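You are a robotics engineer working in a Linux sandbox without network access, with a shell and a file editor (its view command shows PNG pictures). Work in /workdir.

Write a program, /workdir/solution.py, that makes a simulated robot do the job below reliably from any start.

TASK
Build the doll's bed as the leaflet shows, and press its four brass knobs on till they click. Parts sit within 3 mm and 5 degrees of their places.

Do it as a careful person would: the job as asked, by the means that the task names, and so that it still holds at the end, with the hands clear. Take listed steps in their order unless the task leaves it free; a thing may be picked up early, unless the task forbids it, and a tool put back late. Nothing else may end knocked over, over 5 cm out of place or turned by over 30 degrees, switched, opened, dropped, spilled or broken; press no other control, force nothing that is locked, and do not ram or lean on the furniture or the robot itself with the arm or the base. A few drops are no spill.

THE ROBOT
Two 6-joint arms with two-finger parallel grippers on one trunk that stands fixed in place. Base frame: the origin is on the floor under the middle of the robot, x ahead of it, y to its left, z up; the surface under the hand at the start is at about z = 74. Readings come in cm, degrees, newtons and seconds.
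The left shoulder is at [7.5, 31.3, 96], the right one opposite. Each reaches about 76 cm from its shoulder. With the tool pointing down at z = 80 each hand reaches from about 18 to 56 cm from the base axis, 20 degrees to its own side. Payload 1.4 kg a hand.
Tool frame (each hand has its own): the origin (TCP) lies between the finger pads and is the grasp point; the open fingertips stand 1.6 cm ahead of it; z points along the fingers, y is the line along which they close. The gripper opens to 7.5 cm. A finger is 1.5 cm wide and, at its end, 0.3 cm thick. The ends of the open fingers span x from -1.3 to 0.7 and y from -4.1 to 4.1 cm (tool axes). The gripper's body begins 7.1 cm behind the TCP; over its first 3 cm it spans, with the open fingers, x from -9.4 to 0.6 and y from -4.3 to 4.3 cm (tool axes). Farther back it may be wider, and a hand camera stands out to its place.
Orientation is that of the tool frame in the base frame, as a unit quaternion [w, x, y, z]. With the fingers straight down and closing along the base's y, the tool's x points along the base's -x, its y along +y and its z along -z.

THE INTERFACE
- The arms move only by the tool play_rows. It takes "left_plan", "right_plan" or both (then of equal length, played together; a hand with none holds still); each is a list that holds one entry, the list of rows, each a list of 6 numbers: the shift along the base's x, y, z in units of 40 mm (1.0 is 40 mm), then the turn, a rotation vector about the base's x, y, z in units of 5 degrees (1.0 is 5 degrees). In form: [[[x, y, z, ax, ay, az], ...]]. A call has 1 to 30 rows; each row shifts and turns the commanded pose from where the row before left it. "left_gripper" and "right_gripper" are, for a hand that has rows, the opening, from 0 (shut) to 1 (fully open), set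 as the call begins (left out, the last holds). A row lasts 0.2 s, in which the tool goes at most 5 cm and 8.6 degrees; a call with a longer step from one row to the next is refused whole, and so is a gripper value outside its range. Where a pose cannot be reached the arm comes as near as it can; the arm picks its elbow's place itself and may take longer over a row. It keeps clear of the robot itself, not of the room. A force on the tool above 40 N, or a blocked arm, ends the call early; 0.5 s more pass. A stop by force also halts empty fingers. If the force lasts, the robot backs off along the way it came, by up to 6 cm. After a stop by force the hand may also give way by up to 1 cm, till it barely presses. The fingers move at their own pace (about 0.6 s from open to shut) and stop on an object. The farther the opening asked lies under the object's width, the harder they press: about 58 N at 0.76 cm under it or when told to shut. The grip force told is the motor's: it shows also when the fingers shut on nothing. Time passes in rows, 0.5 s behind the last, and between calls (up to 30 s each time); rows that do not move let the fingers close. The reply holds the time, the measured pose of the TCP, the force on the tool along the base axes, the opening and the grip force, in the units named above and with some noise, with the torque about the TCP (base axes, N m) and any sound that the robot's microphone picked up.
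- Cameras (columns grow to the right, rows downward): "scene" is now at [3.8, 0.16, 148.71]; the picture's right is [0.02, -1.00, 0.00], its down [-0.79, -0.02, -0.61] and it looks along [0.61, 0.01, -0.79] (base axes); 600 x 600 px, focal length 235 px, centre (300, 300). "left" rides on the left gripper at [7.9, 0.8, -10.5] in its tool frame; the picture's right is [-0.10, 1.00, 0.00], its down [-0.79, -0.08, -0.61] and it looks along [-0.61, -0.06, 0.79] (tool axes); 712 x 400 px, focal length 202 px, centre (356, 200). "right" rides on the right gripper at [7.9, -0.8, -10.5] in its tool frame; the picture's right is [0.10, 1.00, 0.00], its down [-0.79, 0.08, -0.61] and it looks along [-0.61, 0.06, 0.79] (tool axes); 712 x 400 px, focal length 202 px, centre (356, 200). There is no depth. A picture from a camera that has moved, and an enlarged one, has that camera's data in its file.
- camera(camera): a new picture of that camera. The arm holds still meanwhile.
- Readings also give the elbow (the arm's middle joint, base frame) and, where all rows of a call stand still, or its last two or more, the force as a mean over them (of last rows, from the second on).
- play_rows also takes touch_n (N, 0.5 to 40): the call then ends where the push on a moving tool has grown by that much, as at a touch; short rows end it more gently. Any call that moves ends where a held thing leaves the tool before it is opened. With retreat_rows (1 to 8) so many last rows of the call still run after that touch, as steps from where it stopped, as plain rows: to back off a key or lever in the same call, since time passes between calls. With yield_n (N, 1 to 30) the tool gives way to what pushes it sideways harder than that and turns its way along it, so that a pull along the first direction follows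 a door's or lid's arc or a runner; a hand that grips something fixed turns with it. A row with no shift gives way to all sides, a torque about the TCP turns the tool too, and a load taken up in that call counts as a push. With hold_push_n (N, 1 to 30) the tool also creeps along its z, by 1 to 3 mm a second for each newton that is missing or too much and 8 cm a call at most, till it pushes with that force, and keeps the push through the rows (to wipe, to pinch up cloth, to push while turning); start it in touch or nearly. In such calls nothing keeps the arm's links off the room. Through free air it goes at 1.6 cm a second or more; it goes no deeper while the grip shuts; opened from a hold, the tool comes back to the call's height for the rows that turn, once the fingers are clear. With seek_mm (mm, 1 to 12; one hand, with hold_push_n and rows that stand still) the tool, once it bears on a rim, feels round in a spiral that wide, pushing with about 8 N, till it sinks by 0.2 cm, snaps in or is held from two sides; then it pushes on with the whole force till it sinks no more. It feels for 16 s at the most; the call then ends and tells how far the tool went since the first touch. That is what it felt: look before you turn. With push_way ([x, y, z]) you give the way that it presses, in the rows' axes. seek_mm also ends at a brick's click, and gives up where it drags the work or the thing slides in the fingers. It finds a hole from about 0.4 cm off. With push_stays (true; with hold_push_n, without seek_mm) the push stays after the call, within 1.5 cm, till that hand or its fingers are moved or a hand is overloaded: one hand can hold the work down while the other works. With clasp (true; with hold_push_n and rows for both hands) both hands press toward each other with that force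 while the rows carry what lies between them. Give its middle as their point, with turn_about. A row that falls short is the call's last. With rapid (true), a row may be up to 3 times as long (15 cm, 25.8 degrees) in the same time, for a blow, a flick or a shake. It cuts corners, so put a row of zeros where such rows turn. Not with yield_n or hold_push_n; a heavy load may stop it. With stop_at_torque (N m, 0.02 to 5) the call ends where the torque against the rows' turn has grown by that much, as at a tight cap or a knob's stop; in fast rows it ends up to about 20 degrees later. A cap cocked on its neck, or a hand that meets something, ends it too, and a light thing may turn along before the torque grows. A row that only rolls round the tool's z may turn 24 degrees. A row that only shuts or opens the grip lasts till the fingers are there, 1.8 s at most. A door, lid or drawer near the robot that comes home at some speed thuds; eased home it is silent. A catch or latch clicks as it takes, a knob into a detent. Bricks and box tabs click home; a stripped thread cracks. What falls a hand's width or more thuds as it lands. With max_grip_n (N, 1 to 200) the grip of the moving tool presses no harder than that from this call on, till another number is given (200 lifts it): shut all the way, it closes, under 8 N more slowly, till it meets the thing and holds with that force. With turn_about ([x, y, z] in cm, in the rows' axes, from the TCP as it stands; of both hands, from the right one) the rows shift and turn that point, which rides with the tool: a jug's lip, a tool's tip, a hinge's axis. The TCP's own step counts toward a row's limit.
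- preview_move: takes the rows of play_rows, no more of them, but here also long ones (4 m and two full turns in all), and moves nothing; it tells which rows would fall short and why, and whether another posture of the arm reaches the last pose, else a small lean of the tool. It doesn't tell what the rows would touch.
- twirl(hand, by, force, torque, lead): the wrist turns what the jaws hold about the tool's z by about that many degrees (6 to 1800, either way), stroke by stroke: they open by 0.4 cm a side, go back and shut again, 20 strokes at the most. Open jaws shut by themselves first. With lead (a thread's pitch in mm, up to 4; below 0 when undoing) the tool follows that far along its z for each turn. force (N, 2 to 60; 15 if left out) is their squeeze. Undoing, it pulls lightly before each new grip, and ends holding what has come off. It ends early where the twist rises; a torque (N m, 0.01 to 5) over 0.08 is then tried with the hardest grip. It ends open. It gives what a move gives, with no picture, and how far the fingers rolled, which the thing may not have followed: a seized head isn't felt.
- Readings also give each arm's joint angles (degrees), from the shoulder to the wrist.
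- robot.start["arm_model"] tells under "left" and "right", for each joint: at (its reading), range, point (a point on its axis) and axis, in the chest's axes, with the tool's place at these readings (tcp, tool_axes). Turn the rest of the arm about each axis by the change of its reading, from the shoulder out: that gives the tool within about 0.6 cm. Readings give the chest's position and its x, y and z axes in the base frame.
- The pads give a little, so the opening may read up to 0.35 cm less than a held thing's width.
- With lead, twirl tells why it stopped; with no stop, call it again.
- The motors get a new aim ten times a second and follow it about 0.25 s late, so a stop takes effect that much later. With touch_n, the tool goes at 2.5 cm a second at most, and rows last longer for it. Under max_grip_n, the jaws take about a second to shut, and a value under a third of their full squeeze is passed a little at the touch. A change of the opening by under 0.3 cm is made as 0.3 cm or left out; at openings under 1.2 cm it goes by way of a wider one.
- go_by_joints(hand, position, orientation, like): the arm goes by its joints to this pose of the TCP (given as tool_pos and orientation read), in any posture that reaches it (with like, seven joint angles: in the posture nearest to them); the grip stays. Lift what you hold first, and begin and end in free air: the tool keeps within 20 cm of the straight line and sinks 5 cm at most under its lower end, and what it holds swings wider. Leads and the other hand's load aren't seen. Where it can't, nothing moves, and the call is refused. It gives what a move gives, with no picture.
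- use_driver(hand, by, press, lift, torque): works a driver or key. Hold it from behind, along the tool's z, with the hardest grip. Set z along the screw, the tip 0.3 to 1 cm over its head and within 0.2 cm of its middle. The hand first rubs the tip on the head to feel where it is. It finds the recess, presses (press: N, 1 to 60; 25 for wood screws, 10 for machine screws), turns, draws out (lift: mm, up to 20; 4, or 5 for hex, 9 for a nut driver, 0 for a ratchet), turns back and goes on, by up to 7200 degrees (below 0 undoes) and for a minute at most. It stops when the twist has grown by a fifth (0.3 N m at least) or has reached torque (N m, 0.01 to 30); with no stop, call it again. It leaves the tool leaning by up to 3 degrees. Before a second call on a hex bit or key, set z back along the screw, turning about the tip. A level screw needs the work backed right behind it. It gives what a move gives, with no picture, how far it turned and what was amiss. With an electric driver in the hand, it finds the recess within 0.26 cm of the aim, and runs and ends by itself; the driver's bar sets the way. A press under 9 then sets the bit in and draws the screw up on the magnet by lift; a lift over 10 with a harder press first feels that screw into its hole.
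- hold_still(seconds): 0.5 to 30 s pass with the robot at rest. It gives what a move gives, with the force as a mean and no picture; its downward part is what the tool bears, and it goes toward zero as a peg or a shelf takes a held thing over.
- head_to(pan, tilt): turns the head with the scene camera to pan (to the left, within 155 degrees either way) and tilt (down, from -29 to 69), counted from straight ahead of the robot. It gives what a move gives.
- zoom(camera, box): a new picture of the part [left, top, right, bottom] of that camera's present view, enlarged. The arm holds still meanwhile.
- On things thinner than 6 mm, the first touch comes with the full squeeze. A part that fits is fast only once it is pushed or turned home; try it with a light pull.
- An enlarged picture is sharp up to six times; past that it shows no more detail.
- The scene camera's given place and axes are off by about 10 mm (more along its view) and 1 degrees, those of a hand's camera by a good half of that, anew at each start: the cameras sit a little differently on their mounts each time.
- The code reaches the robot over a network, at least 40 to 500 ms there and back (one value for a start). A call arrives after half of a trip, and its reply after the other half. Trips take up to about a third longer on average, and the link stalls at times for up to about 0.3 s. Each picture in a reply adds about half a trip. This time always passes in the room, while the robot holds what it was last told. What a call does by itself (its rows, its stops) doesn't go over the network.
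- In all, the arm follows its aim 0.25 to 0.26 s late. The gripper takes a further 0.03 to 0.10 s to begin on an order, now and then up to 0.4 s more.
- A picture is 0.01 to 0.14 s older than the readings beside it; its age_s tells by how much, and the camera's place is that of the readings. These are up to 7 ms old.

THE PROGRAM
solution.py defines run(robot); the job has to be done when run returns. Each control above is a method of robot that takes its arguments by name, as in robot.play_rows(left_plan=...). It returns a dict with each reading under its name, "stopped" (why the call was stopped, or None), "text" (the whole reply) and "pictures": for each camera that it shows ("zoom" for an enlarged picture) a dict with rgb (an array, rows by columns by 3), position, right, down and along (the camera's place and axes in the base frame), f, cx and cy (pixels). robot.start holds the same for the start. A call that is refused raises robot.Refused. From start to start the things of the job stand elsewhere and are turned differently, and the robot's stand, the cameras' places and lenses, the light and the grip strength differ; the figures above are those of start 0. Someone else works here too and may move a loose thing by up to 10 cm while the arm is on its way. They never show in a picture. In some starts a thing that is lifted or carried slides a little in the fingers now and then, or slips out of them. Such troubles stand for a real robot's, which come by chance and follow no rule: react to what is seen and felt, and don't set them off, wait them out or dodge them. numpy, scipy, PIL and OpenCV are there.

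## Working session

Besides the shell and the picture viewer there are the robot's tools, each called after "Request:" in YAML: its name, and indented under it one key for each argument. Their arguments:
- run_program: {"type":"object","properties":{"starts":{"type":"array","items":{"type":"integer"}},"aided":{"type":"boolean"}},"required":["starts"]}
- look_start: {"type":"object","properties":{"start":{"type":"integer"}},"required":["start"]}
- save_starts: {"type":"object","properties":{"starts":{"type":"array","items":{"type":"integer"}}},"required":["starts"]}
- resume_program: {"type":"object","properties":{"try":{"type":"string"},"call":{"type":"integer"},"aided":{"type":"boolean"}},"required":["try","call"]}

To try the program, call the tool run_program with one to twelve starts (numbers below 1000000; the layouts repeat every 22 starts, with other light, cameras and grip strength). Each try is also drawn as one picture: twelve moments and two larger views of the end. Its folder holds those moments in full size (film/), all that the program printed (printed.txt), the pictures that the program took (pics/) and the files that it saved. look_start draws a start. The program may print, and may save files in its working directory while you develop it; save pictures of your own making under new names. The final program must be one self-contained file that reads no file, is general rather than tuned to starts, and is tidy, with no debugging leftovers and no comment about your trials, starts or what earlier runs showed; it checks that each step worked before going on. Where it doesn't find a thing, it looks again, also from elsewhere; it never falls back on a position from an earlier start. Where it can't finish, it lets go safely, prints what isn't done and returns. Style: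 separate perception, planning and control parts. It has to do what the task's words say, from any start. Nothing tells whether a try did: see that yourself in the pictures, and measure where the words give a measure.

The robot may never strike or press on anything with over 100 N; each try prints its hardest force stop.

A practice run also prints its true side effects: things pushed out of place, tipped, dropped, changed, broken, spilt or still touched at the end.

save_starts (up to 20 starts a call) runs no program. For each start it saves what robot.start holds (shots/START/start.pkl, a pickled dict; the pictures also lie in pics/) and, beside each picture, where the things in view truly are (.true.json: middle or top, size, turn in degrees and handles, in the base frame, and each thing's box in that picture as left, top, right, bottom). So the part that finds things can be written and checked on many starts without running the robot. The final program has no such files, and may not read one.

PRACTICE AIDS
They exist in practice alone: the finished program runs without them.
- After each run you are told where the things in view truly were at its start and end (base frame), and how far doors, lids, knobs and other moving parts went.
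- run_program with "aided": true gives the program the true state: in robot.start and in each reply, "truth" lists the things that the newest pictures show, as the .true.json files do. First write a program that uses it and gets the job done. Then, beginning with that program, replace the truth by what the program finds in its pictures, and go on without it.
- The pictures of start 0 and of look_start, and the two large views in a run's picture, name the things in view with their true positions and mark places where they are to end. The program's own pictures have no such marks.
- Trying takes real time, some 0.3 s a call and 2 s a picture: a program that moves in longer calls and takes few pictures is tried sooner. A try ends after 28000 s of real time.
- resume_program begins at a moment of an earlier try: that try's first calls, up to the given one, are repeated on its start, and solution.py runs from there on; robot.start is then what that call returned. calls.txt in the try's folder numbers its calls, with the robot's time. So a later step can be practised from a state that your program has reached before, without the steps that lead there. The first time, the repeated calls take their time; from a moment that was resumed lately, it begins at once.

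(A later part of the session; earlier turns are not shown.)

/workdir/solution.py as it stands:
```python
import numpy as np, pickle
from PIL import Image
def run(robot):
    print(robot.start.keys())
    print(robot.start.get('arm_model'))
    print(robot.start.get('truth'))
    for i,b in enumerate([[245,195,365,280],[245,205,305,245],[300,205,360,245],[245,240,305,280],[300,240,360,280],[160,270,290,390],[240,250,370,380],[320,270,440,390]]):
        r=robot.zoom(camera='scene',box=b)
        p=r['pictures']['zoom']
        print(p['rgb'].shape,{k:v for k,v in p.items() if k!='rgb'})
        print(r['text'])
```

Request:
look_start:
  start: 17

```text
time: 0.0
left_tool_pos: [25.34, 47.68, 102.39]
left_orientation: [-0.008, -0.006, 1.0, 0.005]
left_contact_force: [1.3, 0.5, 0.1]
left_wrist_torque: [-0.02, -0.01, -0.01]
left_width: 7.5
left_grip_force: 0.1
left_joint angles: [-36.2, 6.3, 0.0, 88.0, 86.0, 91.0, -35.5]
left_elbow: [10.01, 32.91, 122.21]
right_tool_pos: [27.23, -45.05, 102.34]
right_orientation: [-0.005, 0.007, 1.0, -0.002]
right_contact_force: [0.5, -0.2, 0.3]
right_wrist_torque: [-0.03, 0.06, -0.05]
right_width: 7.5
right_grip_force: 0.0
right_joint angles: [-30.3, 6.6, 0.0, 87.8, 86.0, 90.4, -29.5]
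right_elbow: [10.29, -32.48, 122.2]
chest position: [0.02, -0.01, 96.01]
chest axes: [[1.0, 0.0, 0.0], [0.0, 1.0, 0.0], [0.0, 0.0, 1.0]]
head pan, tilt: [-2.6, 54.6]
pictures: runs/003_start17/pics/000_scene.png, runs/003_start17/pics/000_right.png, runs/003_start17/pics/000_left.png
```

View /workdir/runs/003_start17/pics/000_scene.png

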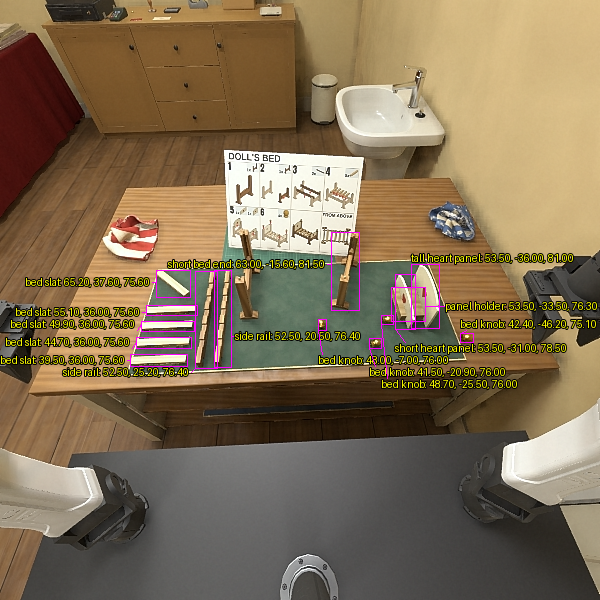

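```bash
mkdir -p /workdir/dev && cd /workdir && cat > dev/kin.py <<'E'
import numpy as np
from scipy.spatial.transform import Rotation as Rot
def unit(v):
    v=np.asarray(v,float); return v/np.linalg.norm(v)
def rotv(v):
    return Rot.from_rotvec(v).as_matrix()
def rot(axis,deg):
    x,y,z=axis; a=np.radians(deg); c,s=np.cos(a),np.sin(a); k=1-c
    return np.array([[c+x*x*k,x*y*k-z*s,x*z*k+y*s],[y*x*k+z*s,c+y*y*k,y*z*k-x*s],[z*x*k-y*s,z*y*k+x*s,c+z*z*k]])
def logr(R): return Rot.from_matrix(R).as_rotvec()
def q2R(q): return Rot.from_quat([q[1],q[2],q[3],q[0]]).as_matrix()
class Arm:
    def __init__(s,m,chest):
        ix=[0,1,3,4,5,6]
        s.at=np.array(m['at'])[ix]; s.rng=np.array(m['range'])[ix]
        s.pt=np.array(m['point'])[ix]+chest; s.ax=np.array([unit(m['axis'][i]) for i in ix])
        s.tcp=np.array(m['tcp'])+chest
        u,_,vt=np.linalg.svd(np.array(m['tool_axes']).T); s.R0=u@vt
    def fk(s,q,full=False):
        R=np.eye(3);t=np.zeros(3);P=[];A=[]
        for i in range(6):
            P.append(R@s.pt[i]+t);A.append(R@s.ax[i])
            r=rot(s.ax[i],q[i]-s.at[i]); t=t+R@(s.pt[i]-r@s.pt[i]); R=R@r
        p=R@s.tcp+t
        return (p,R@s.R0,np.array(P),np.array(A)) if full else (p,R@s.R0)
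    def ik(s,p,R,q0,n=60):
        q=np.array(q0,float)
        for _ in range(n):
            pp,RR,P,A=s.fk(q,True)
            e=np.r_[p-pp,10*logr(R@RR.T)]
            if np.linalg.norm(e)<1e-2:break
            J=np.vstack([np.cross(A,pp-P).T,10*A.T])
            d=np.degrees(np.linalg.solve(J.T@J+0.3*np.eye(6),J.T@e))
            d*=min(1,20/np.abs(d).max())
            q=np.clip(q+d,s.rng[:,0],s.rng[:,1])
        return q,np.linalg.norm(e)
E
cat > /tmp/b.py <<'E'
import sys,pickle; sys.path.insert(0,'/workdir/dev')
from kin import *
np.set_printoptions(precision=2,suppress=True,linewidth=200)
st=pickle.load(open('/workdir/shots/0/start.pkl','rb'))
for h in ['left','right']:
    a=Arm(st['arm_model'][h],np.array([0,0,96.]))
    p,R,P,A=a.fk([0,0,0,0,90,0],True)
    print(h,p,'\n',R,'\n',P,'\n',A)
    for s in range(1,6):
        s2=pickle.load(open(f'/workdir/shots/{s}/start.pkl','rb'))
        q=np.array(s2[h+'_joint angles'])[[0,1,3,4,5,6]]
        p,R=a.fk(q); print(p-s2[h+'_tool_pos'],np.degrees(logr(R@q2R(s2[h+'_orientation']).T)))
a=Arm(st['arm_model']['left'],np.array([0,0,96.]))
# rail grasp reach: closing along x, tool z leaning in y-z
for y in [30,20,10,0,-10]:
  out=[]
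  for lean in [0,20,40,60]:
    for sg in [1,-1]:
        z=np.array([0,-np.sin(np.radians(lean)),-np.cos(np.radians(lean))]); yy=np.array([sg,0,0.]); R=np.c_[np.cross(yy,z),yy,z]
        best=0;q=np.array([20,50,60,60,90,sg*60.])
        for x in np.arange(40,75,.5):
            q,e=a.ik(np.array([x,y,83]),R,q)
            if e<.05:best=x
        out.append(best)
  print(y,out)
E
python3 /tmp/b.py
```

```text
left [  6.4   30.   170.93] 
 [[ 1.  0.  0.]
 [-0.  1. -0.]
 [-0.  0.  1.]] 
 [[  6.    30.    91.91]
 [  8.    29.99  96.  ]
 [  8.    29.99 122.4 ]
 [  2.    30.   146.9 ]
 [ -1.95  30.   154.3 ]
 [  2.    30.   157.83]] 
 [[ 0.  0. -1.]
 [ 0.  1.  0.]
 [ 0.  1.  0.]
 [ 0.  1.  0.]
 [-1.  0.  0.]
 [ 0.  0. -1.]]
[-0.    0.03  0.01] [ 0.12 -0.   -0.01]
[-0.01  0.04  0.01] [0.09 0.01 0.02]
[ 0.02 -0.01 -0.01] [-0.04  0.07  0.08]
[-0.04  0.03  0.01] [ 0.02  0.01 -0.13]
[ 0.   -0.01 -0.04] [-0.03 -0.02 -0.06]
right [  6.41 -30.   170.93] 
 [[ 1.  0.  0.]
 [-0.  1. -0.]
 [-0.  0.  1.]] 
 [[  6.   -30.    91.91]
 [  8.   -30.    96.  ]
 [  8.   -29.99 122.4 ]
 [  2.01 -30.   146.9 ]
 [ -1.94 -30.   154.29]
 [  2.01 -30.   157.83]] 
 [[ 0.  0.  1.]
 [ 0.  1.  0.]
 [ 0.  1. -0.]
 [ 0.  1.  0.]
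 [ 1. -0. -0.]
 [ 0. -0.  1.]]
[-0.    0.04  0.01] [ 0.03  0.02 -0.01]
[-0.   -0.01  0.  ] [ 0.01  0.04 -0.07]
[-0.05 -0.02  0.  ] [-0.06 -0.04  0.02]
[ 0.04 -0.01 -0.02] [-0.05  0.08 -0.01]
[ 0.01 -0.01  0.02] [0.02 0.03 0.05]
30 [np.float64(58.0), np.float64(58.0), np.float64(58.0), np.float64(57.0), np.float64(56.5), np.float64(55.5), np.float64(52.0), np.float64(50.5)]
20 [np.float64(56.0), np.float64(58.0), np.float64(58.0), np.float64(59.0), np.float64(59.0), np.float64(58.5), np.float64(58.5), np.float64(57.5)]
10 [np.float64(52.0), np.float64(56.0), np.float64(56.0), np.float64(58.5), np.float64(58.5), np.float64(59.5), np.float64(60.5), 0]
0 [np.float64(45.5), 0, np.float64(51.5), np.float64(56.0), np.float64(56.0), 0, np.float64(60.0), np.float64(60.5)]
-10 [0, 0, np.float64(44.0), 0, np.float64(51.5), 0, np.float64(57.0), 0]
```

```bash
cd /workdir && cat > dev/base.py <<'E'
np.set_printoptions(precision=2,suppress=True,linewidth=200)
def toolR(yaw,tilt=0,side=0):
    """yaw: heading of -x_tool; tilt: lean of fingers toward the heading"""
    return rot((0,0,1),yaw)@rot((0,1,0),-tilt)@rot((1,0,0),side)@np.diag([-1.,1,-1])
class Bot:
    def __init__(s,robot):
        s.r=robot; s.last=robot.start; s.cmd={}
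        for h in('left','right'): s.cmd[h]=s.pose(h)
    def pose(s,h): return np.array(s.last[h+'_tool_pos']),q2R(s.last[h+'_orientation'])
    def go(s,h,p=None,R=None,grip=None,step=4.,astep=8.,tail=0,v=True,**kw):
        p0,R0=s.cmd[h]
        p=p0 if p is None else np.array(p,float); R=R0 if R is None else R
        w=np.degrees(logr(R@R0.T)); d=p-p0
        n=max(1,int(np.ceil(max(np.linalg.norm(d)/step,np.linalg.norm(w)/astep))))
        rows=[[*map(float,d/n/4),*map(float,w/n/5)]]*n+[[0.]*6]*tail
        while rows:
            a={h+'_plan':[rows[:30]]}; rows=rows[30:]
            if grip is not None:a[h+'_gripper']=grip
            s.last=s.r.play_rows(**a,**kw)
        s.cmd[h]=(p,R)
        pm,Rm=s.pose(h)
        if v: print(h,'t',s.last['time'],'cmd',p,'err',pm-p,np.degrees(logr(Rm@R.T)),'F',s.last[h+'_contact_force'],'w',s.last[h+'_width'],s.last[h+'_grip_force'],s.last['stopped'],list(s.last.get('pictures',{})))
        return s.last
E
cat > /tmp/e.py <<'E'
def run(robot):
    import time
    b=Bot(robot); h='left'
    t=time.time()
    r=b.go(h,[35,30,105],toolR(0)); print(r['text']); print(time.time()-t)
    r=b.go(h,tail=2); print(r['text'])
    b.go(h,[47.5,13.5,102],toolR(0,15))
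    t=time.time()
    r=robot.camera(camera='left');print(r['text'],r.keys()); print(time.time()-t)
    b.go(h,[47.5,13.5,95],toolR(0,15))
    robot.camera(camera='left')
    b.go(h,[47.5,13.5,90],toolR(0,15))
    robot.camera(camera='left')
    b.go(h,grip=0,tail=3)
    robot.camera(camera='left')
    r=b.go(h,[47.5,13.5,93],step=.5,touch_n=20); print(r['text'])
    r=robot.camera(camera='scene'); print([t for t in r['truth'] if 'tall bed' in t['name']])
    robot.zoom(camera='scene',box=[200,230,350,380])
E
cat dev/kin.py dev/base.py /tmp/e.py > solution.py
```

```text
(no output)
```

Request:
run_program:
  starts: [0]
  aided: true

```text
start 0: the program ran to its end; ended at 11 s after 13 calls; force stops 0; side effects: none; picture: runs/004_start0/film.png
truly, at the start (base frame, cm): short bed end middle [53.3, -15.5, 81.5], turned 13.0 degrees; side rail middle [47.5, 20.5, 76.4], turned 0.0 degrees; side rail middle [47.5, 25.2, 76.4], turned 0.0 degrees; bed slat middle [36.5, 39.1, 75.6], turned -90.0 degrees; bed slat middle [39.7, 36.0, 75.6], turned -90.0 degrees; bed slat middle [45.3, 42.6, 75.6], turned -89.0 degrees; bed slat middle [57.4, 34.8, 75.6], turned -9.0 degrees; bed slat middle [59.9, 45.9, 75.0], turned -176.0 degrees; tall heart panel middle [48.5, -36.0, 81.0], turned -90.0 degrees; short heart panel middle [48.5, -31.0, 78.5], turned -90.0 degrees; bed knob middle [45.7, -14.6, 76.0], turned -1.0 degrees; bed knob middle [34.6, -20.9, 76.0], turned 122.0 degrees; bed knob middle [37.4, -5.6, 76.0], turned -112.0 degrees; bed knob middle [44.5, -46.8, 75.4], turned -81.0 degrees; panel holder middle [48.5, -33.5, 76.3], turned -90.0 degrees; green felt board middle [49.0, 0.0, 74.4], turned -90.0 degrees
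truly, at the end (base frame, cm): short bed end middle [53.3, -15.5, 81.5], turned 13.0 degrees; side rail middle [47.5, 20.5, 76.4], turned 0.0 degrees; side rail middle [47.5, 25.2, 76.4], turned 0.0 degrees; bed slat middle [36.5, 39.1, 75.6], turned -90.0 degrees; bed slat middle [39.7, 36.0, 75.6], turned -90.0 degrees; bed slat middle [45.3, 42.6, 75.6], turned -89.0 degrees; bed slat middle [57.4, 34.8, 75.6], turned -9.0 degrees; bed slat middle [59.9, 45.9, 75.0], turned -176.0 degrees; tall heart panel middle [48.5, -36.0, 81.0], turned -90.0 degrees; short heart panel middle [48.5, -31.0, 78.5], turned -90.0 degrees; bed knob middle [45.7, -14.6, 76.0], turned -1.0 degrees; bed knob middle [34.6, -20.9, 76.0], turned 122.0 degrees; bed knob middle [37.4, -5.6, 76.0], turned -112.0 degrees; bed knob middle [44.5, -46.8, 75.4], turned -81.0 degrees; panel holder middle [48.5, -33.5, 76.3], turned -90.0 degrees; tall bed end middle [56.0, 13.5, 83.5], turned -90.0 degrees
, -3.9] w 7.51 0.1 None []
time: 2.4
left_tool_pos: [28.59, 40.35, 102.92]
left_orientation: [-0.002, 0.003, 1.0, 0.007]
left_contact_force: [-2.7, -0.8, -3.9]
left_mean force: [-3.7, -0.76, -5.04]
left_wrist_torque: [0.06, -0.11, -0.06]
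left_width: 7.51
left_grip_force: 0.1
left_joint angles: [-20.5, 4.4, 0.0, 88.8, 86.6, 90.8, -20.8]
left_elbow: [9.81, 31.4, 122.3]
right_tool_pos: [39.9, -30.34, 88.28]
right_orientation: [0.007, -0.009, 1.0, -0.009]
right_contact_force: [-0.1, -0.1, 0.5]
right_mean force: [-0.04, -0.33, 0.05]
right_wrist_torque: [0.0, -0.01, 0.02]
right_width: 7.51
right_grip_force: 0.0
right_joint angles: [0.0, 26.6, 0.0, 93.8, 58.8, 91.0, -1.0]
right_elbow: [19.8, -30.0, 119.6]
left joints allow a turn about the tool's z of: [100.0, -140.0]
chest position: [-0.01, -0.01, 96.02]
chest axes: [[1.0, 0.0, 0.0], [0.0, 1.0, 0.0], [0.0, 0.0, 1.0]]
head pan, tilt: [1.1, 52.3]
left t 4.3 cmd [ 47.5  13.5 102. ] err [-7.65 10.21 -1.78] [-0.04  2.03 -0.58] F [-8.8, 2.0, -4.2] w 7.51 0.0 None []
taken dict_keys(['stopped', 'text', 'taken', 'truth', 'pictures'])
1.1520545482635498
left t 5.4 cmd [47.5 13.5 95. ] err [-7.35 10.15 -0.85] [ 0.04  1.79 -0.34] F [-0.6, 0.5, 1.3] w 7.51 0.1 None []
left t 6.6 cmd [47.5 13.5 90. ] err [-7.05 10.07 -0.79] [-0.07  1.33 -0.36] F [-0.1, 0.3, 2.8] w 7.51 0.1 None []
left t 8.7 cmd [47.5 13.5 90. ] err [-6.39 10.04 -0.77] [-0.21 -0.29 -0.14] F [0.6, -0.4, 2.9] w 0.0 41.0 None []
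left t 10.7 cmd [47.5 13.5 93. ] err [-6.58 10.04 -2.78] [ 0.03  0.86 -0.23] F [-1.5, 0.8, -4.3] w 0.0 41.2 None []
time: 10.7
left_tool_pos: [40.92, 23.54, 90.22]
left_orientation: [0.123, 0.002, 0.992, 0.0]
left_contact_force: [-1.5, 0.8, -4.3]
left_wrist_torque: [-0.09, -0.15, -0.12]
left_width: 0.0
left_grip_force: 41.2
left_joint angles: [10.4, 16.7, 0.0, 102.4, 47.0, 92.5, 9.9]
left_elbow: [15.41, 28.3, 121.29]
right_tool_pos: [39.9, -30.34, 88.28]
right_orientation: [0.006, -0.009, 1.0, -0.009]
right_contact_force: [0.5, -0.4, 0.2]
right_wrist_torque: [-0.04, 0.02, -0.01]
right_width: 7.51
right_grip_force: 0.0
right_joint angles: [0.0, 26.6, 0.0, 93.8, 58.8, 91.0, -1.0]
right_elbow: [19.8, -30.0, 119.6]
left joints allow a turn about the tool's z of: [130.0, -110.0]
chest position: [-0.01, -0.01, 96.02]
chest axes: [[1.0, 0.0, 0.0], [0.0, 1.0, 0.0], [0.0, 0.0, 1.0]]
head pan, tilt: [1.1, 52.3]
[{'name': 'tall bed end', 'centre': [56.0, 13.5, 83.5], 'size': [5.2, 19.2, 17.3], 'yaw': -90.0, 'tilt': 0, 'foot_top_z': [74.9, 92.2]}]
```

```bash
cd /workdir && head -32 runs/004_start0/printed.txt; cat runs/004_start0/calls.txt | cut -c1-200
```

```text
left t 1.2 cmd [ 35.  30. 105.] err [-6.39 10.43 -2.1 ] [ 0.8   0.11 -1.26] F [-4.0, -1.2, -5.5] w 7.51 0.0 None []
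time: 1.2
left_tool_pos: [28.61, 40.43, 102.9]
left_orientation: [-0.001, 0.011, 1.0, 0.007]
left_contact_force: [-4.0, -1.2, -5.5]
left_wrist_torque: [0.05, -0.13, -0.07]
left_width: 7.51
left_grip_force: 0.0
left_joint angles: [-20.5, 4.4, 0.0, 88.9, 86.5, 90.8, -21.8]
left_elbow: [9.81, 31.4, 122.3]
left hand out of reach, approached as far as the arm can: row 3 (row 3: joint 4 at its end (1 is at the shoulder); short by 1.2 cm and 0.0 degrees)
right_tool_pos: [39.9, -30.34, 88.28]
right_orientation: [0.007, -0.009, 1.0, -0.009]
right_contact_force: [-0.9, -0.6, 0.6]
right_wrist_torque: [-0.01, 0.06, 0.02]
right_width: 7.51
right_grip_force: 0.0
right_joint angles: [0.0, 26.6, 0.0, 93.8, 58.8, 91.0, -1.0]
right_elbow: [19.8, -30.0, 119.6]
left joints allow a turn about the tool's z of: [100.0, -140.0]
chest position: [-0.01, -0.01, 96.02]
chest axes: [[1.0, 0.0, 0.0], [0.0, 1.0, 0.0], [0.0, 0.0, 1.0]]
head pan, tilt: [1.1, 52.3]
3.106159210205078
left t 2.4 cmd [ 35.  30. 105.] err [-6.41 10.35 -2.08] [ 0.8   0.23 -0.34] F [-2.7, -0.8, -3.9] w 7.51 0.1 None []
time: 2.4
left_tool_pos: [28.59, 40.35, 102.92]
left_orientation: [-0.002, 0.003, 1.0, 0.007]
left_contact_force: [-2.7, -0.8, -3.9]
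left_mean force: [-3.7, -0.76, -5.04]
left_wrist_torque: [0.06, -0.11, -0.06]
left_width: 7.51
1 1.2 s play_rows
2 2.4 s play_rows
3 4.3 s play_rows
4 4.4 s camera
5 5.4 s play_rows
6 5.5 s camera
7 6.6 s play_rows
8 6.7 s camera
9 8.7 s play_rows
10 8.8 s camera
11 10.7 s play_rows
12 10.8 s camera
13 10.9 s zoom
```

```bash
cd /workdir && cat >> dev/base.py <<'E'
    def jgo(s,h,p,R,v=True):
        x,y,z,w=Rot.from_matrix(R).as_quat()
        s.last=s.r.go_by_joints(hand=h,position=[float(a) for a in p],orientation=[float(w),float(x),float(y),float(z)])
        p=np.array(p,float); s.cmd[h]=(p,R)
        pm,Rm=s.pose(h)
        if v: print('J',h,'t',s.last['time'],'cmd',p,'err',pm-p,np.degrees(logr(Rm@R.T)),'F',s.last[h+'_contact_force'],s.last['stopped'])
        return s.last
E
cat > /tmp/e.py <<'E'
def run(robot):
    import time
    b=Bot(robot); h='left'
    t=time.time()
    r=b.jgo(h,[40,25,103],toolR(0,30)); print(r['text']); print(time.time()-t)
    r=b.go(h,tail=2)
    b.go(h,[47.5,13.5,100],toolR(0,20))
    robot.camera(camera='left')
    b.go(h,[47.5,13.5,95],toolR(0,15))
    robot.camera(camera='left')
    b.go(h,[47.5,13.5,90],toolR(0,15))
    robot.camera(camera='left')
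    t=time.time()
    b.go(h,grip=0,tail=3); print(time.time()-t)
    robot.camera(camera='left')
    r=b.go(h,[47.5,13.5,95],step=.5,touch_n=25); print(r['text'])
    r=robot.camera(camera='scene'); print([t for t in r['truth'] if 'tall bed' in t['name']])
    robot.zoom(camera='scene',box=[200,230,350,380])
E
cat dev/kin.py dev/base.py /tmp/e.py > solution.py
```

```text
(no output)
```

Request:
run_program:
  starts: [0]
  aided: true

```text
start 0: the program ran to its end; ended at 11 s after 13 calls; force stops 0; side effects: bed head is still touched; picture: runs/005_start0/film.png
truly, at the start (base frame, cm): short bed end middle [53.3, -15.5, 81.5], turned 13.0 degrees; side rail middle [47.5, 20.5, 76.4], turned 0.0 degrees; side rail middle [47.5, 25.2, 76.4], turned 0.0 degrees; bed slat middle [36.5, 39.1, 75.6], turned -90.0 degrees; bed slat middle [39.7, 36.0, 75.6], turned -90.0 degrees; bed slat middle [45.3, 42.6, 75.6], turned -89.0 degrees; bed slat middle [57.4, 34.8, 75.6], turned -9.0 degrees; bed slat middle [59.9, 45.9, 75.0], turned -176.0 degrees; tall heart panel middle [48.5, -36.0, 81.0], turned -90.0 degrees; short heart panel middle [48.5, -31.0, 78.5], turned -90.0 degrees; bed knob middle [45.7, -14.6, 76.0], turned -1.0 degrees; bed knob middle [34.6, -20.9, 76.0], turned 122.0 degrees; bed knob middle [37.4, -5.6, 76.0], turned -112.0 degrees; bed knob middle [44.5, -46.8, 75.4], turned -81.0 degrees; panel holder middle [48.5, -33.5, 76.3], turned -90.0 degrees; green felt board middle [49.0, 0.0, 74.4], turned -90.0 degrees
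truly, at the end (base frame, cm): short bed end middle [53.3, -15.5, 81.5], turned 13.0 degrees; side rail middle [47.5, 20.5, 76.4], turned 0.0 degrees; side rail middle [47.5, 25.2, 76.4], turned 0.0 degrees; bed slat middle [36.5, 39.1, 75.6], turned -90.0 degrees; bed slat middle [39.7, 36.0, 75.6], turned -90.0 degrees; bed slat middle [45.3, 42.6, 75.6], turned -89.0 degrees; bed slat middle [57.4, 34.8, 75.6], turned -9.0 degrees; bed slat middle [59.9, 45.9, 75.0], turned -176.0 degrees; tall heart panel middle [48.5, -36.0, 81.0], turned -90.0 degrees; short heart panel middle [48.5, -31.0, 78.5], turned -90.0 degrees; bed knob middle [45.7, -14.9, 76.0], turned -91.0 degrees; bed knob middle [34.7, -20.9, 76.0], turned 33.0 degrees; bed knob middle [37.5, -5.6, 76.0], turned -23.0 degrees; bed knob middle [44.5, -46.8, 75.4], turned -81.0 degrees; tall bed end middle [55.2, 13.1, 86.6], turned -90.0 degrees; panel holder middle [48.5, -33.5, 76.3], turned -90.0 degrees
J left t 1.4 cmd [ 40.  25. 103.] err [-0.45 -0.14 -0.41] [ 0.33  2.57 -3.  ] F [6.1, -0.7, 3.3] None
time: 1.4
left_tool_pos: [39.55, 24.86, 102.59]
left_orientation: [0.237, 0.026, 0.971, -0.004]
left_contact_force: [6.1, -0.7, 3.3]
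left_wrist_torque: [-0.03, 0.16, -0.11]
left_width: 7.51
left_grip_force: 0.0
left_joint angles: [9.5, -0.3, 0.0, 96.0, 57.1, 93.2, 5.7]
left_elbow: [7.81, 29.7, 122.4]
right_tool_pos: [39.9, -30.35, 88.28]
right_orientation: [0.007, -0.009, 1.0, -0.009]
right_contact_force: [-0.7, -0.6, 0.5]
right_wrist_torque: [0.0, 0.07, 0.02]
right_width: 7.51
right_grip_force: 0.0
right_joint angles: [0.0, 26.6, 0.0, 93.8, 58.8, 91.0, -1.0]
right_elbow: [19.8, -30.0, 119.6]
chest position: [-0.01, -0.01, 96.02]
chest axes: [[1.0, 0.0, 0.0], [0.0, 1.0, 0.0], [0.0, 0.0, 1.0]]
head pan, tilt: [1.1, 52.3]
4.526543378829956
left t 2.6 cmd [ 40.  25. 103.] err [-0.13 -0.2  -0.31] [-0.07  1.76 -1.08] F [7.3, -0.7, 5.2] w 7.51 0.1 None []
left t 4.0 cmd [ 47.5  13.5 100. ] err [ 0.42 -0.31  0.37] [-1.34 -2.03 -1.63] F [-11.2, 4.9, -6.7] w 7.51 0.0 None []
left t 5.1 cmd [47.5 13.5 95. ] err [-0.51  0.17  0.94] [ 1.13 -0.06 -0.66] F [-0.4, -0.7, 1.0] w 7.51 0.1 None []
left t 6.3 cmd [47.5 13.5 90. ] err [-0.49  0.15  1.21] [ 1.24  0.05 -0.65] F [-0.4, -0.9, 2.5] w 7.51 0.1 None []
left t 8.2 cmd [47.5 13.5 90. ] err [0.01 0.03 1.16] [ 0.64 -0.98 -0.49] F [0.3, 0.2, 4.5] w 2.17 58.4 None []
11.62151837348938
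left t 11.0 cmd [47.5 13.5 95. ] err [-0.42  0.2  -0.53] [ 1.13  0.52 -0.66] F [-11.0, 4.3, -6.2] w 2.17 58.2 None []
time: 11.0
left_tool_pos: [47.08, 13.7, 94.47]
left_orientation: [0.126, 0.007, 0.992, 0.009]
left_contact_force: [-11.0, 4.3, -6.2]
left_wrist_torque: [0.05, -0.05, -0.03]
left_width: 2.17
left_grip_force: 58.2
left_joint angles: [22.0, 36.1, 0.0, 64.1, 66.6, 96.3, 20.6]
left_elbow: [22.31, 23.4, 117.29]
right_tool_pos: [39.9, -30.34, 88.28]
right_orientation: [0.006, -0.009, 1.0, -0.009]
right_contact_force: [0.5, -0.4, 0.2]
right_wrist_torque: [-0.04, 0.02, -0.01]
right_width: 7.51
right_grip_force: 0.0
right_joint angles: [0.0, 26.6, 0.0, 93.8, 58.8, 91.0, -1.0]
right_elbow: [19.8, -30.0, 119.6]
left joints allow a turn about the tool's z of: [140.0, -100.0]
chest position: [-0.01, -0.01, 96.02]
chest axes: [[1.0, 0.0, 0.0], [0.0, 1.0, 0.0], [0.0, 0.0, 1.0]]
head pan, tilt: [1.1, 52.3]
[{'name': 'tall bed end', 'centre': [55.2, 13.1, 86.6], 'size': [5.2, 19.2, 17.3], 'yaw': -90.0, 'tilt': 2, 'foot_top_z': [77.6, 95.5]}]
```

```bash
cd /workdir && grep -v '^right\|^chest' runs/005_start0/printed.txt | head -60; ls runs/005_start0/pics
```

```text
J left t 1.4 cmd [ 40.  25. 103.] err [-0.45 -0.14 -0.41] [ 0.33  2.57 -3.  ] F [6.1, -0.7, 3.3] None
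time: 1.4
left_tool_pos: [39.55, 24.86, 102.59]
left_orientation: [0.237, 0.026, 0.971, -0.004]
left_contact_force: [6.1, -0.7, 3.3]
left_wrist_torque: [-0.03, 0.16, -0.11]
left_width: 7.51
left_grip_force: 0.0
left_joint angles: [9.5, -0.3, 0.0, 96.0, 57.1, 93.2, 5.7]
left_elbow: [7.81, 29.7, 122.4]
head pan, tilt: [1.1, 52.3]
4.526543378829956
left t 2.6 cmd [ 40.  25. 103.] err [-0.13 -0.2  -0.31] [-0.07  1.76 -1.08] F [7.3, -0.7, 5.2] w 7.51 0.1 None []
left t 4.0 cmd [ 47.5  13.5 100. ] err [ 0.42 -0.31  0.37] [-1.34 -2.03 -1.63] F [-11.2, 4.9, -6.7] w 7.51 0.0 None []
left t 5.1 cmd [47.5 13.5 95. ] err [-0.51  0.17  0.94] [ 1.13 -0.06 -0.66] F [-0.4, -0.7, 1.0] w 7.51 0.1 None []
left t 6.3 cmd [47.5 13.5 90. ] err [-0.49  0.15  1.21] [ 1.24  0.05 -0.65] F [-0.4, -0.9, 2.5] w 7.51 0.1 None []
left t 8.2 cmd [47.5 13.5 90. ] err [0.01 0.03 1.16] [ 0.64 -0.98 -0.49] F [0.3, 0.2, 4.5] w 2.17 58.4 None []
11.62151837348938
left t 11.0 cmd [47.5 13.5 95. ] err [-0.42  0.2  -0.53] [ 1.13  0.52 -0.66] F [-11.0, 4.3, -6.2] w 2.17 58.2 None []
time: 11.0
left_tool_pos: [47.08, 13.7, 94.47]
left_orientation: [0.126, 0.007, 0.992, 0.009]
left_contact_force: [-11.0, 4.3, -6.2]
left_wrist_torque: [0.05, -0.05, -0.03]
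left_width: 2.17
left_grip_force: 58.2
left_joint angles: [22.0, 36.1, 0.0, 64.1, 66.6, 96.3, 20.6]
left_elbow: [22.31, 23.4, 117.29]
left joints allow a turn about the tool's z of: [140.0, -100.0]
head pan, tilt: [1.1, 52.3]
[{'name': 'tall bed end', 'centre': [55.2, 13.1, 86.6], 'size': [5.2, 19.2, 17.3], 'yaw': -90.0, 'tilt': 2, 'foot_top_z': [77.6, 95.5]}]
000_left.json
000_left.png
000_right.json
000_right.png
000_scene.json
000_scene.png
004_left.json
004_left.png
007_left.json
007_left.png
009_left.json
009_left.png
011_left.json
011_left.png
014_scene.json
014_scene.png
015_zoom.json
015_zoom.png
```

View /workdir/runs/005_start0/pics/007_left.png

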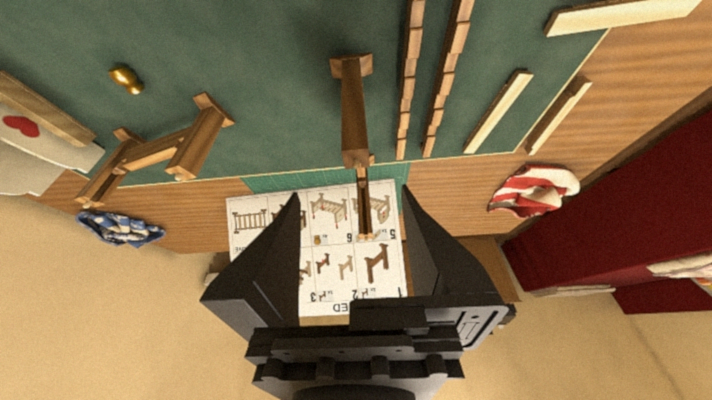

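View /workdir/runs/005_start0/pics/011_left.png

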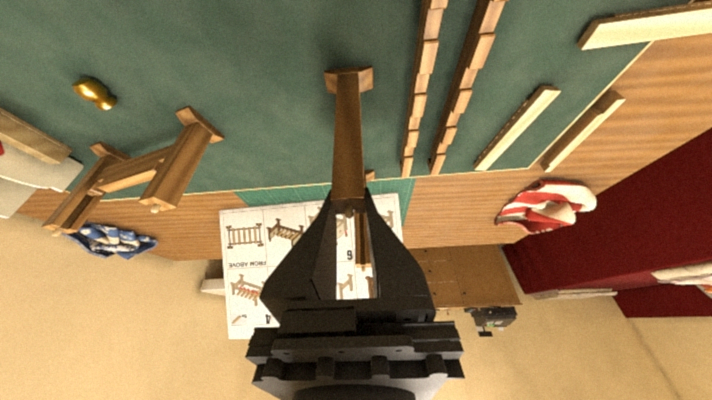

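View /workdir/runs/005_start0/pics/015_zoom.png

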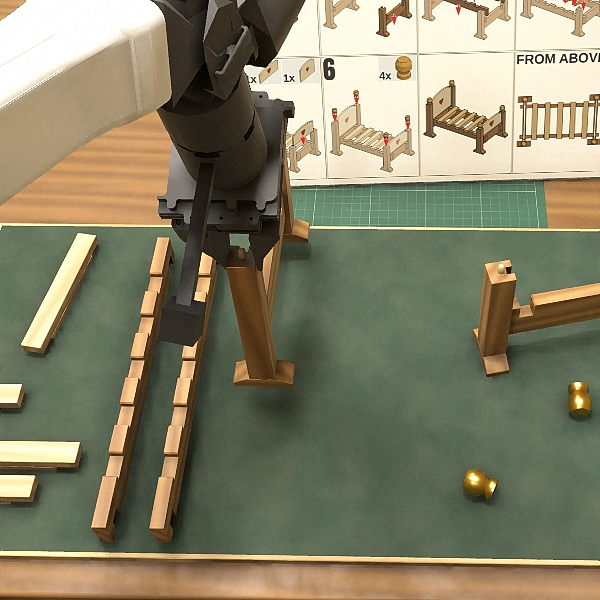

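```bash
cd /workdir && cat >> dev/base.py <<'E'
    def snap(s,cam):
        r=s.r.camera(camera=cam); s.pic=r['pictures'][cam]; s.truth=r.get('truth'); return s.pic
    def zat(s,cam,P,z=4):
        p=s.pic; d=np.array(P)-p['position']; H,W=p['rgb'].shape[:2]
        u=p['cx']+p['f']*(d@p['right'])/(d@p['along']); v=p['cy']+p['f']*(d@p['down'])/(d@p['along'])
        w,h=W/z/2,H/z/2; u=np.clip(u,w,W-w); v=np.clip(v,h,H-h)
        return s.r.zoom(camera=cam,box=[int(u-w),int(v-h),int(u+w),int(v+h)])['pictures']['zoom']
E
cat > /tmp/e.py <<'E'
def run(robot):
    import time
    b=Bot(robot); h='left'
    def T(f,*a,**k):
        t=time.time()
        try: f(*a,**k)
        except robot.Refused as e: print('refused',e)
        print('   real',round(time.time()-t,1),f.__name__)
    T(b.jgo,h,[30,38,95],toolR(0,25)); T(b.go,h,[33,38,82],toolR(0,35))
    T(b.snap,h); T(b.zat,h,[37,39,75.6],3); T(b.zat,h,[37,33,75.6],6);T(b.zat,h,[32.5,23,76],6); T(b.zat,h,[59.9,45.9,75],5)
    T(b.go,h,[36,38,92],toolR(0,20))
    T(b.go,h,[47,38,90],toolR(-80,25));T(b.go,h,[47,36,82],toolR(-85,35))
    T(b.snap,h); T(b.zat,h,[47.5,25.2,76.4],2); T(b.zat,h,[36,25.2,76.4],5);T(b.zat,h,[59,25.2,76.4],5);T(b.zat,h,[56,13.5,83],3)
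    T(b.go,h,[47,36,92],toolR(-85,35))
    T(b.snap,h);T(b.zat,h,[56,13.5,83],2)
    h='right'
    T(b.go,h,[36,-25,95],toolR(10,30)); T(b.go,h,[38,-18,84],toolR(13,40))
    T(b.snap,h); T(b.zat,h,[53.3,-15.5,81.5],2.5);T(b.zat,h,[51.3,-7,79],6);T(b.zat,h,[51.3,-7,87],6);T(b.zat,h,[34.6,-20.9,76],6);T(b.zat,h,[37.4,-5.6,76],6)
    T(b.go,h,[40,-18,96],toolR(13,30));T(b.go,h,[57,-18,94],toolR(30,25))
    T(b.snap,h); T(b.zat,h,[51.4,-7.2,88],6);T(b.zat,h,[55.2,-23.8,88],6);T(b.zat,h,[53.3,-15.5,83],2)
    T(b.go,h,[48,-48,95],toolR(60,25)); T(b.go,h,[48,-48,88],toolR(80,35))
    T(b.snap,h); T(b.zat,h,[48.5,-36,81],2.5);T(b.zat,h,[44.5,-46.8,75.4],6)
    h='left'
    b.go(h,[45,25,100],toolR(-20,25))
    b.go(h,[47.5,13.5,98],toolR(0,20))
    b.go(h,[47.5,13.5,89],toolR(0,15))
    b.go(h,grip=0,tail=3)
    b.go(h,[47.5,13.5,94])
    b.go(h,[36.5,9,94],step=2)
    b.go(h,[36.5,9,89.3],step=1)
    b.go(h,grip=1,tail=3)
    b.go(h,[35,9,99])
    b.snap('scene')
E
cat dev/kin.py dev/base.py /tmp/e.py > solution.py
```

```text
(no output)
```

Request:
run_program:
  starts: [0]
  aided: true

```text
start 0: the program ran to its end; ended at 37 s after 47 calls; force stops 0; side effects: none; picture: runs/006_start0/film.png
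truly, at the start (base frame, cm): short bed end middle [53.3, -15.5, 81.5], turned 13.0 degrees; side rail middle [47.5, 20.5, 76.4], turned 0.0 degrees; side rail middle [47.5, 25.2, 76.4], turned 0.0 degrees; bed slat middle [36.5, 39.1, 75.6], turned -90.0 degrees; bed slat middle [39.7, 36.0, 75.6], turned -90.0 degrees; bed slat middle [45.3, 42.6, 75.6], turned -89.0 degrees; bed slat middle [57.4, 34.8, 75.6], turned -9.0 degrees; bed slat middle [59.9, 45.9, 75.0], turned -176.0 degrees; tall heart panel middle [48.5, -36.0, 81.0], turned -90.0 degrees; short heart panel middle [48.5, -31.0, 78.5], turned -90.0 degrees; bed knob middle [45.7, -14.6, 76.0], turned -1.0 degrees; bed knob middle [34.6, -20.9, 76.0], turned 122.0 degrees; bed knob middle [37.4, -5.6, 76.0], turned -112.0 degrees; bed knob middle [44.5, -46.8, 75.4], turned -81.0 degrees; panel holder middle [48.5, -33.5, 76.3], turned -90.0 degrees; green felt board middle [49.0, 0.0, 74.4], turned -90.0 degrees
truly, at the end (base frame, cm): short bed end middle [53.3, -15.5, 81.5], turned 13.0 degrees; side rail middle [47.5, 20.5, 76.4], turned 0.0 degrees; side rail middle [47.5, 25.2, 76.4], turned 0.0 degrees; bed slat middle [36.5, 39.1, 75.6], turned -90.0 degrees; bed slat middle [39.7, 36.0, 75.6], turned -90.0 degrees; bed slat middle [45.3, 42.6, 75.6], turned -89.0 degrees; bed slat middle [57.4, 34.8, 75.6], turned -9.0 degrees; bed slat middle [59.9, 45.9, 75.0], turned -176.0 degrees; tall heart panel middle [48.5, -36.0, 81.0], turned -90.0 degrees; short heart panel middle [48.5, -31.0, 78.5], turned -90.0 degrees; bed knob middle [45.7, -14.9, 76.0], turned -91.0 degrees; bed knob middle [34.7, -20.9, 76.0], turned 33.0 degrees; bed knob middle [37.5, -5.6, 76.0], turned -23.0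 degrees; bed knob middle [44.5, -46.8, 75.4], turned -81.0 degrees; tall bed end middle [44.8, 8.3, 83.5], turned -90.0 degrees; panel holder middle [48.5, -33.5, 76.3], turned -90.0 degrees
90.] err [0.06 0.65 0.39] [ 1.34 -0.99  2.64] F [-10.5, -3.6, -2.0] w 7.51 0.0 None []
   real 10.5 go
left t 8.7 cmd [47. 36. 82.] err [-0.17  0.08  1.1 ] [1.49 0.64 0.34] F [-2.8, -2.5, 2.8] w 7.51 0.0 None []
   real 5.3 go
   real 1.4 snap
   real 1.4 zat
   real 1.3 zat
   real 1.3 zat
   real 1.4 zat
left t 10.6 cmd [47. 36. 92.] err [ 0.51  0.09 -1.35] [0.74 0.26 0.03] F [0.8, -0.8, -2.5] w 7.51 0.1 None []
   real 4.9 go
   real 1.4 snap
   real 1.4 zat
right t 12.3 cmd [ 36. -25.  95.] err [-0.33 -0.56 -0.03] [-0.99  1.93 -0.72] F [4.6, -0.9, 3.0] w 7.51 0.1 None []
   real 5.4 go
right t 13.7 cmd [ 38. -18.  84.] err [-0.86 -0.36 -0.03] [-0.78  2.53  1.13] F [1.2, -2.1, 3.5] w 7.51 0.0 None []
   real 5.0 go
   real 2.0 snap
   real 1.1 zat
   real 1.0 zat
   real 1.1 zat
   real 1.0 zat
   real 1.0 zat
right t 16.0 cmd [ 40. -18.  96.] err [1.09 0.46 0.37] [ 0.49 -4.01  0.21] F [-4.6, 0.0, -2.6] w 7.51 0.1 None []
   real 4.2 go
right t 17.6 cmd [ 57. -18.  94.] err [0.89 0.3  0.68] [ 0.23 -3.34 -1.93] F [-12.8, -1.8, -4.2] w 7.51 0.2 None []
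   real 4.6 go
   real 1.6 snap
   real 1.0 zat
   real 1.2 zat
   real 1.1 zat
right t 20.4 cmd [ 48. -48.  95.] err [ 0.41 -0.64  0.34] [-1.57 -0.91 -2.87] F [-11.8, 7.1, -5.7] w 7.51 0.1 None []
   real 6.2 go
right t 21.7 cmd [ 48. -48.  88.] err [ 0.54 -0.36  1.88] [-3.95 -0.85 -4.61] F [2.2, -1.2, 2.2] w 7.51 0.0 None []
   real 4.3 go
   real 1.5 snap
   real 1.6 zat
   real 1.0 zat
left t 24.8 cmd [ 45.  25. 100.] err [-0.2  -0.14 -1.68] [-0.44  2.06 -1.43] F [-0.7, 0.2, -4.6] w 7.51 0.1 None []
left t 26.0 cmd [47.5 13.5 98. ] err [ 0.3  -0.32  0.28] [-1.59 -1.45 -3.54] F [-10.7, 3.7, -4.5] w 7.51 0.1 None []
left t 27.2 cmd [47.5 13.5 89. ] err [-0.38  0.3   0.99] [ 1.01  0.05 -0.68] F [0.3, -0.8, 3.6] w 7.51 0.0 None []
left t 29.0 cmd [47.5 13.5 89. ] err [0.01 0.23 1.01] [ 0.77 -0.87 -0.59] F [-1.4, 0.4, 3.6] w 2.17 58.6 None []
left t 30.1 cmd [47.5 13.5 94. ] err [-0.15  0.29 -0.63] [ 1.01  0.41 -0.68] F [-6.7, 2.3, -4.1] w 2.17 58.2 None []
left t 31.9 cmd [36.5  9.  94. ] err [-0.76  0.25 -1.22] [ 1.13  3.98 -1.59] F [7.4, -6.0, 1.4] w 2.17 58.1 None []
left t 33.5 cmd [36.5  9.  89.3] err [-0.11  0.26  0.8 ] [ 0.67  0.64 -0.72] F [6.2, -4.6, 8.5] w 2.17 58.1 None []
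left t 35.3 cmd [36.5  9.  89.3] err [-0.02  0.2   0.4 ] [ 0.43  0.18 -0.64] F [2.7, -2.3, 2.8] w 7.51 0.1 None []
left t 36.5 cmd [35.  9. 99.] err [ 0.81 -0.38 -1.13] [-0.48 -0.63 -0.76] F [0.6, 1.7, -3.7] w 7.51 0.0 None []
```

```bash
cd /workdir; ls runs/006_start0/pics/*.png | xargs -n1 basename | tr '\n' ' '
```

```text
000_left.png 000_right.png 000_scene.png 003_left.png 004_zoom.png 005_zoom.png 006_zoom.png 007_zoom.png 012_left.png 013_zoom.png 014_zoom.png 015_zoom.png 016_zoom.png 018_left.png 019_zoom.png 023_right.png 024_zoom.png 025_zoom.png 026_zoom.png 027_zoom.png 028_zoom.png 031_right.png 032_zoom.png 033_zoom.png 034_zoom.png 038_right.png 039_zoom.png 040_zoom.png 052_scene.png 
```

```bash
cd /workdir && cat > dev/mont.py <<'E'
import sys
from PIL import Image, ImageDraw
# usage: mont.py out cols [r] files...   (r rotates hand pictures by 180)
out=sys.argv[1]; cols=int(sys.argv[2]); fs=sys.argv[3:]; rot=False; sc=1
if fs[0]=='r': rot=True; fs=fs[1:]
if fs[0].startswith('s='): sc=float(fs[0][2:]); fs=fs[1:]
ims=[Image.open(f).convert('RGB') for f in fs]
ims=[i.rotate(180) if rot and i.width!=i.height else i for i in ims]
if sc!=1: ims=[i.resize((int(i.width*sc),int(i.height*sc)),Image.LANCZOS) for i in ims]
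w=max(i.width for i in ims);h=max(i.height for i in ims)
W=Image.new('RGB',(w*cols,h*((len(ims)+cols-1)//cols)))
for k,i in enumerate(ims):
    ImageDraw.Draw(i).text((3,3),fs[k].split('/')[-1],fill=(255,255,0)); W.paste(i,((k%cols)*w,(k//cols)*h))
W.save(out)
E
cd runs/006_start0/pics; python3 /workdir/dev/mont.py /tmp/m1.png 2 r 004_zoom.png 005_zoom.png 006_zoom.png 007_zoom.png 013_zoom.png 014_zoom.png 015_zoom.png 019_zoom.png;  python3 /workdir/dev/mont.py /tmp/m2.png 2 r 024_zoom.png 025_zoom.png 026_zoom.png 027_zoom.png 028_zoom.png 032_zoom.png 033_zoom.png 034_zoom.png 039_zoom.png 040_zoom.png
```

```text
(no output)
```

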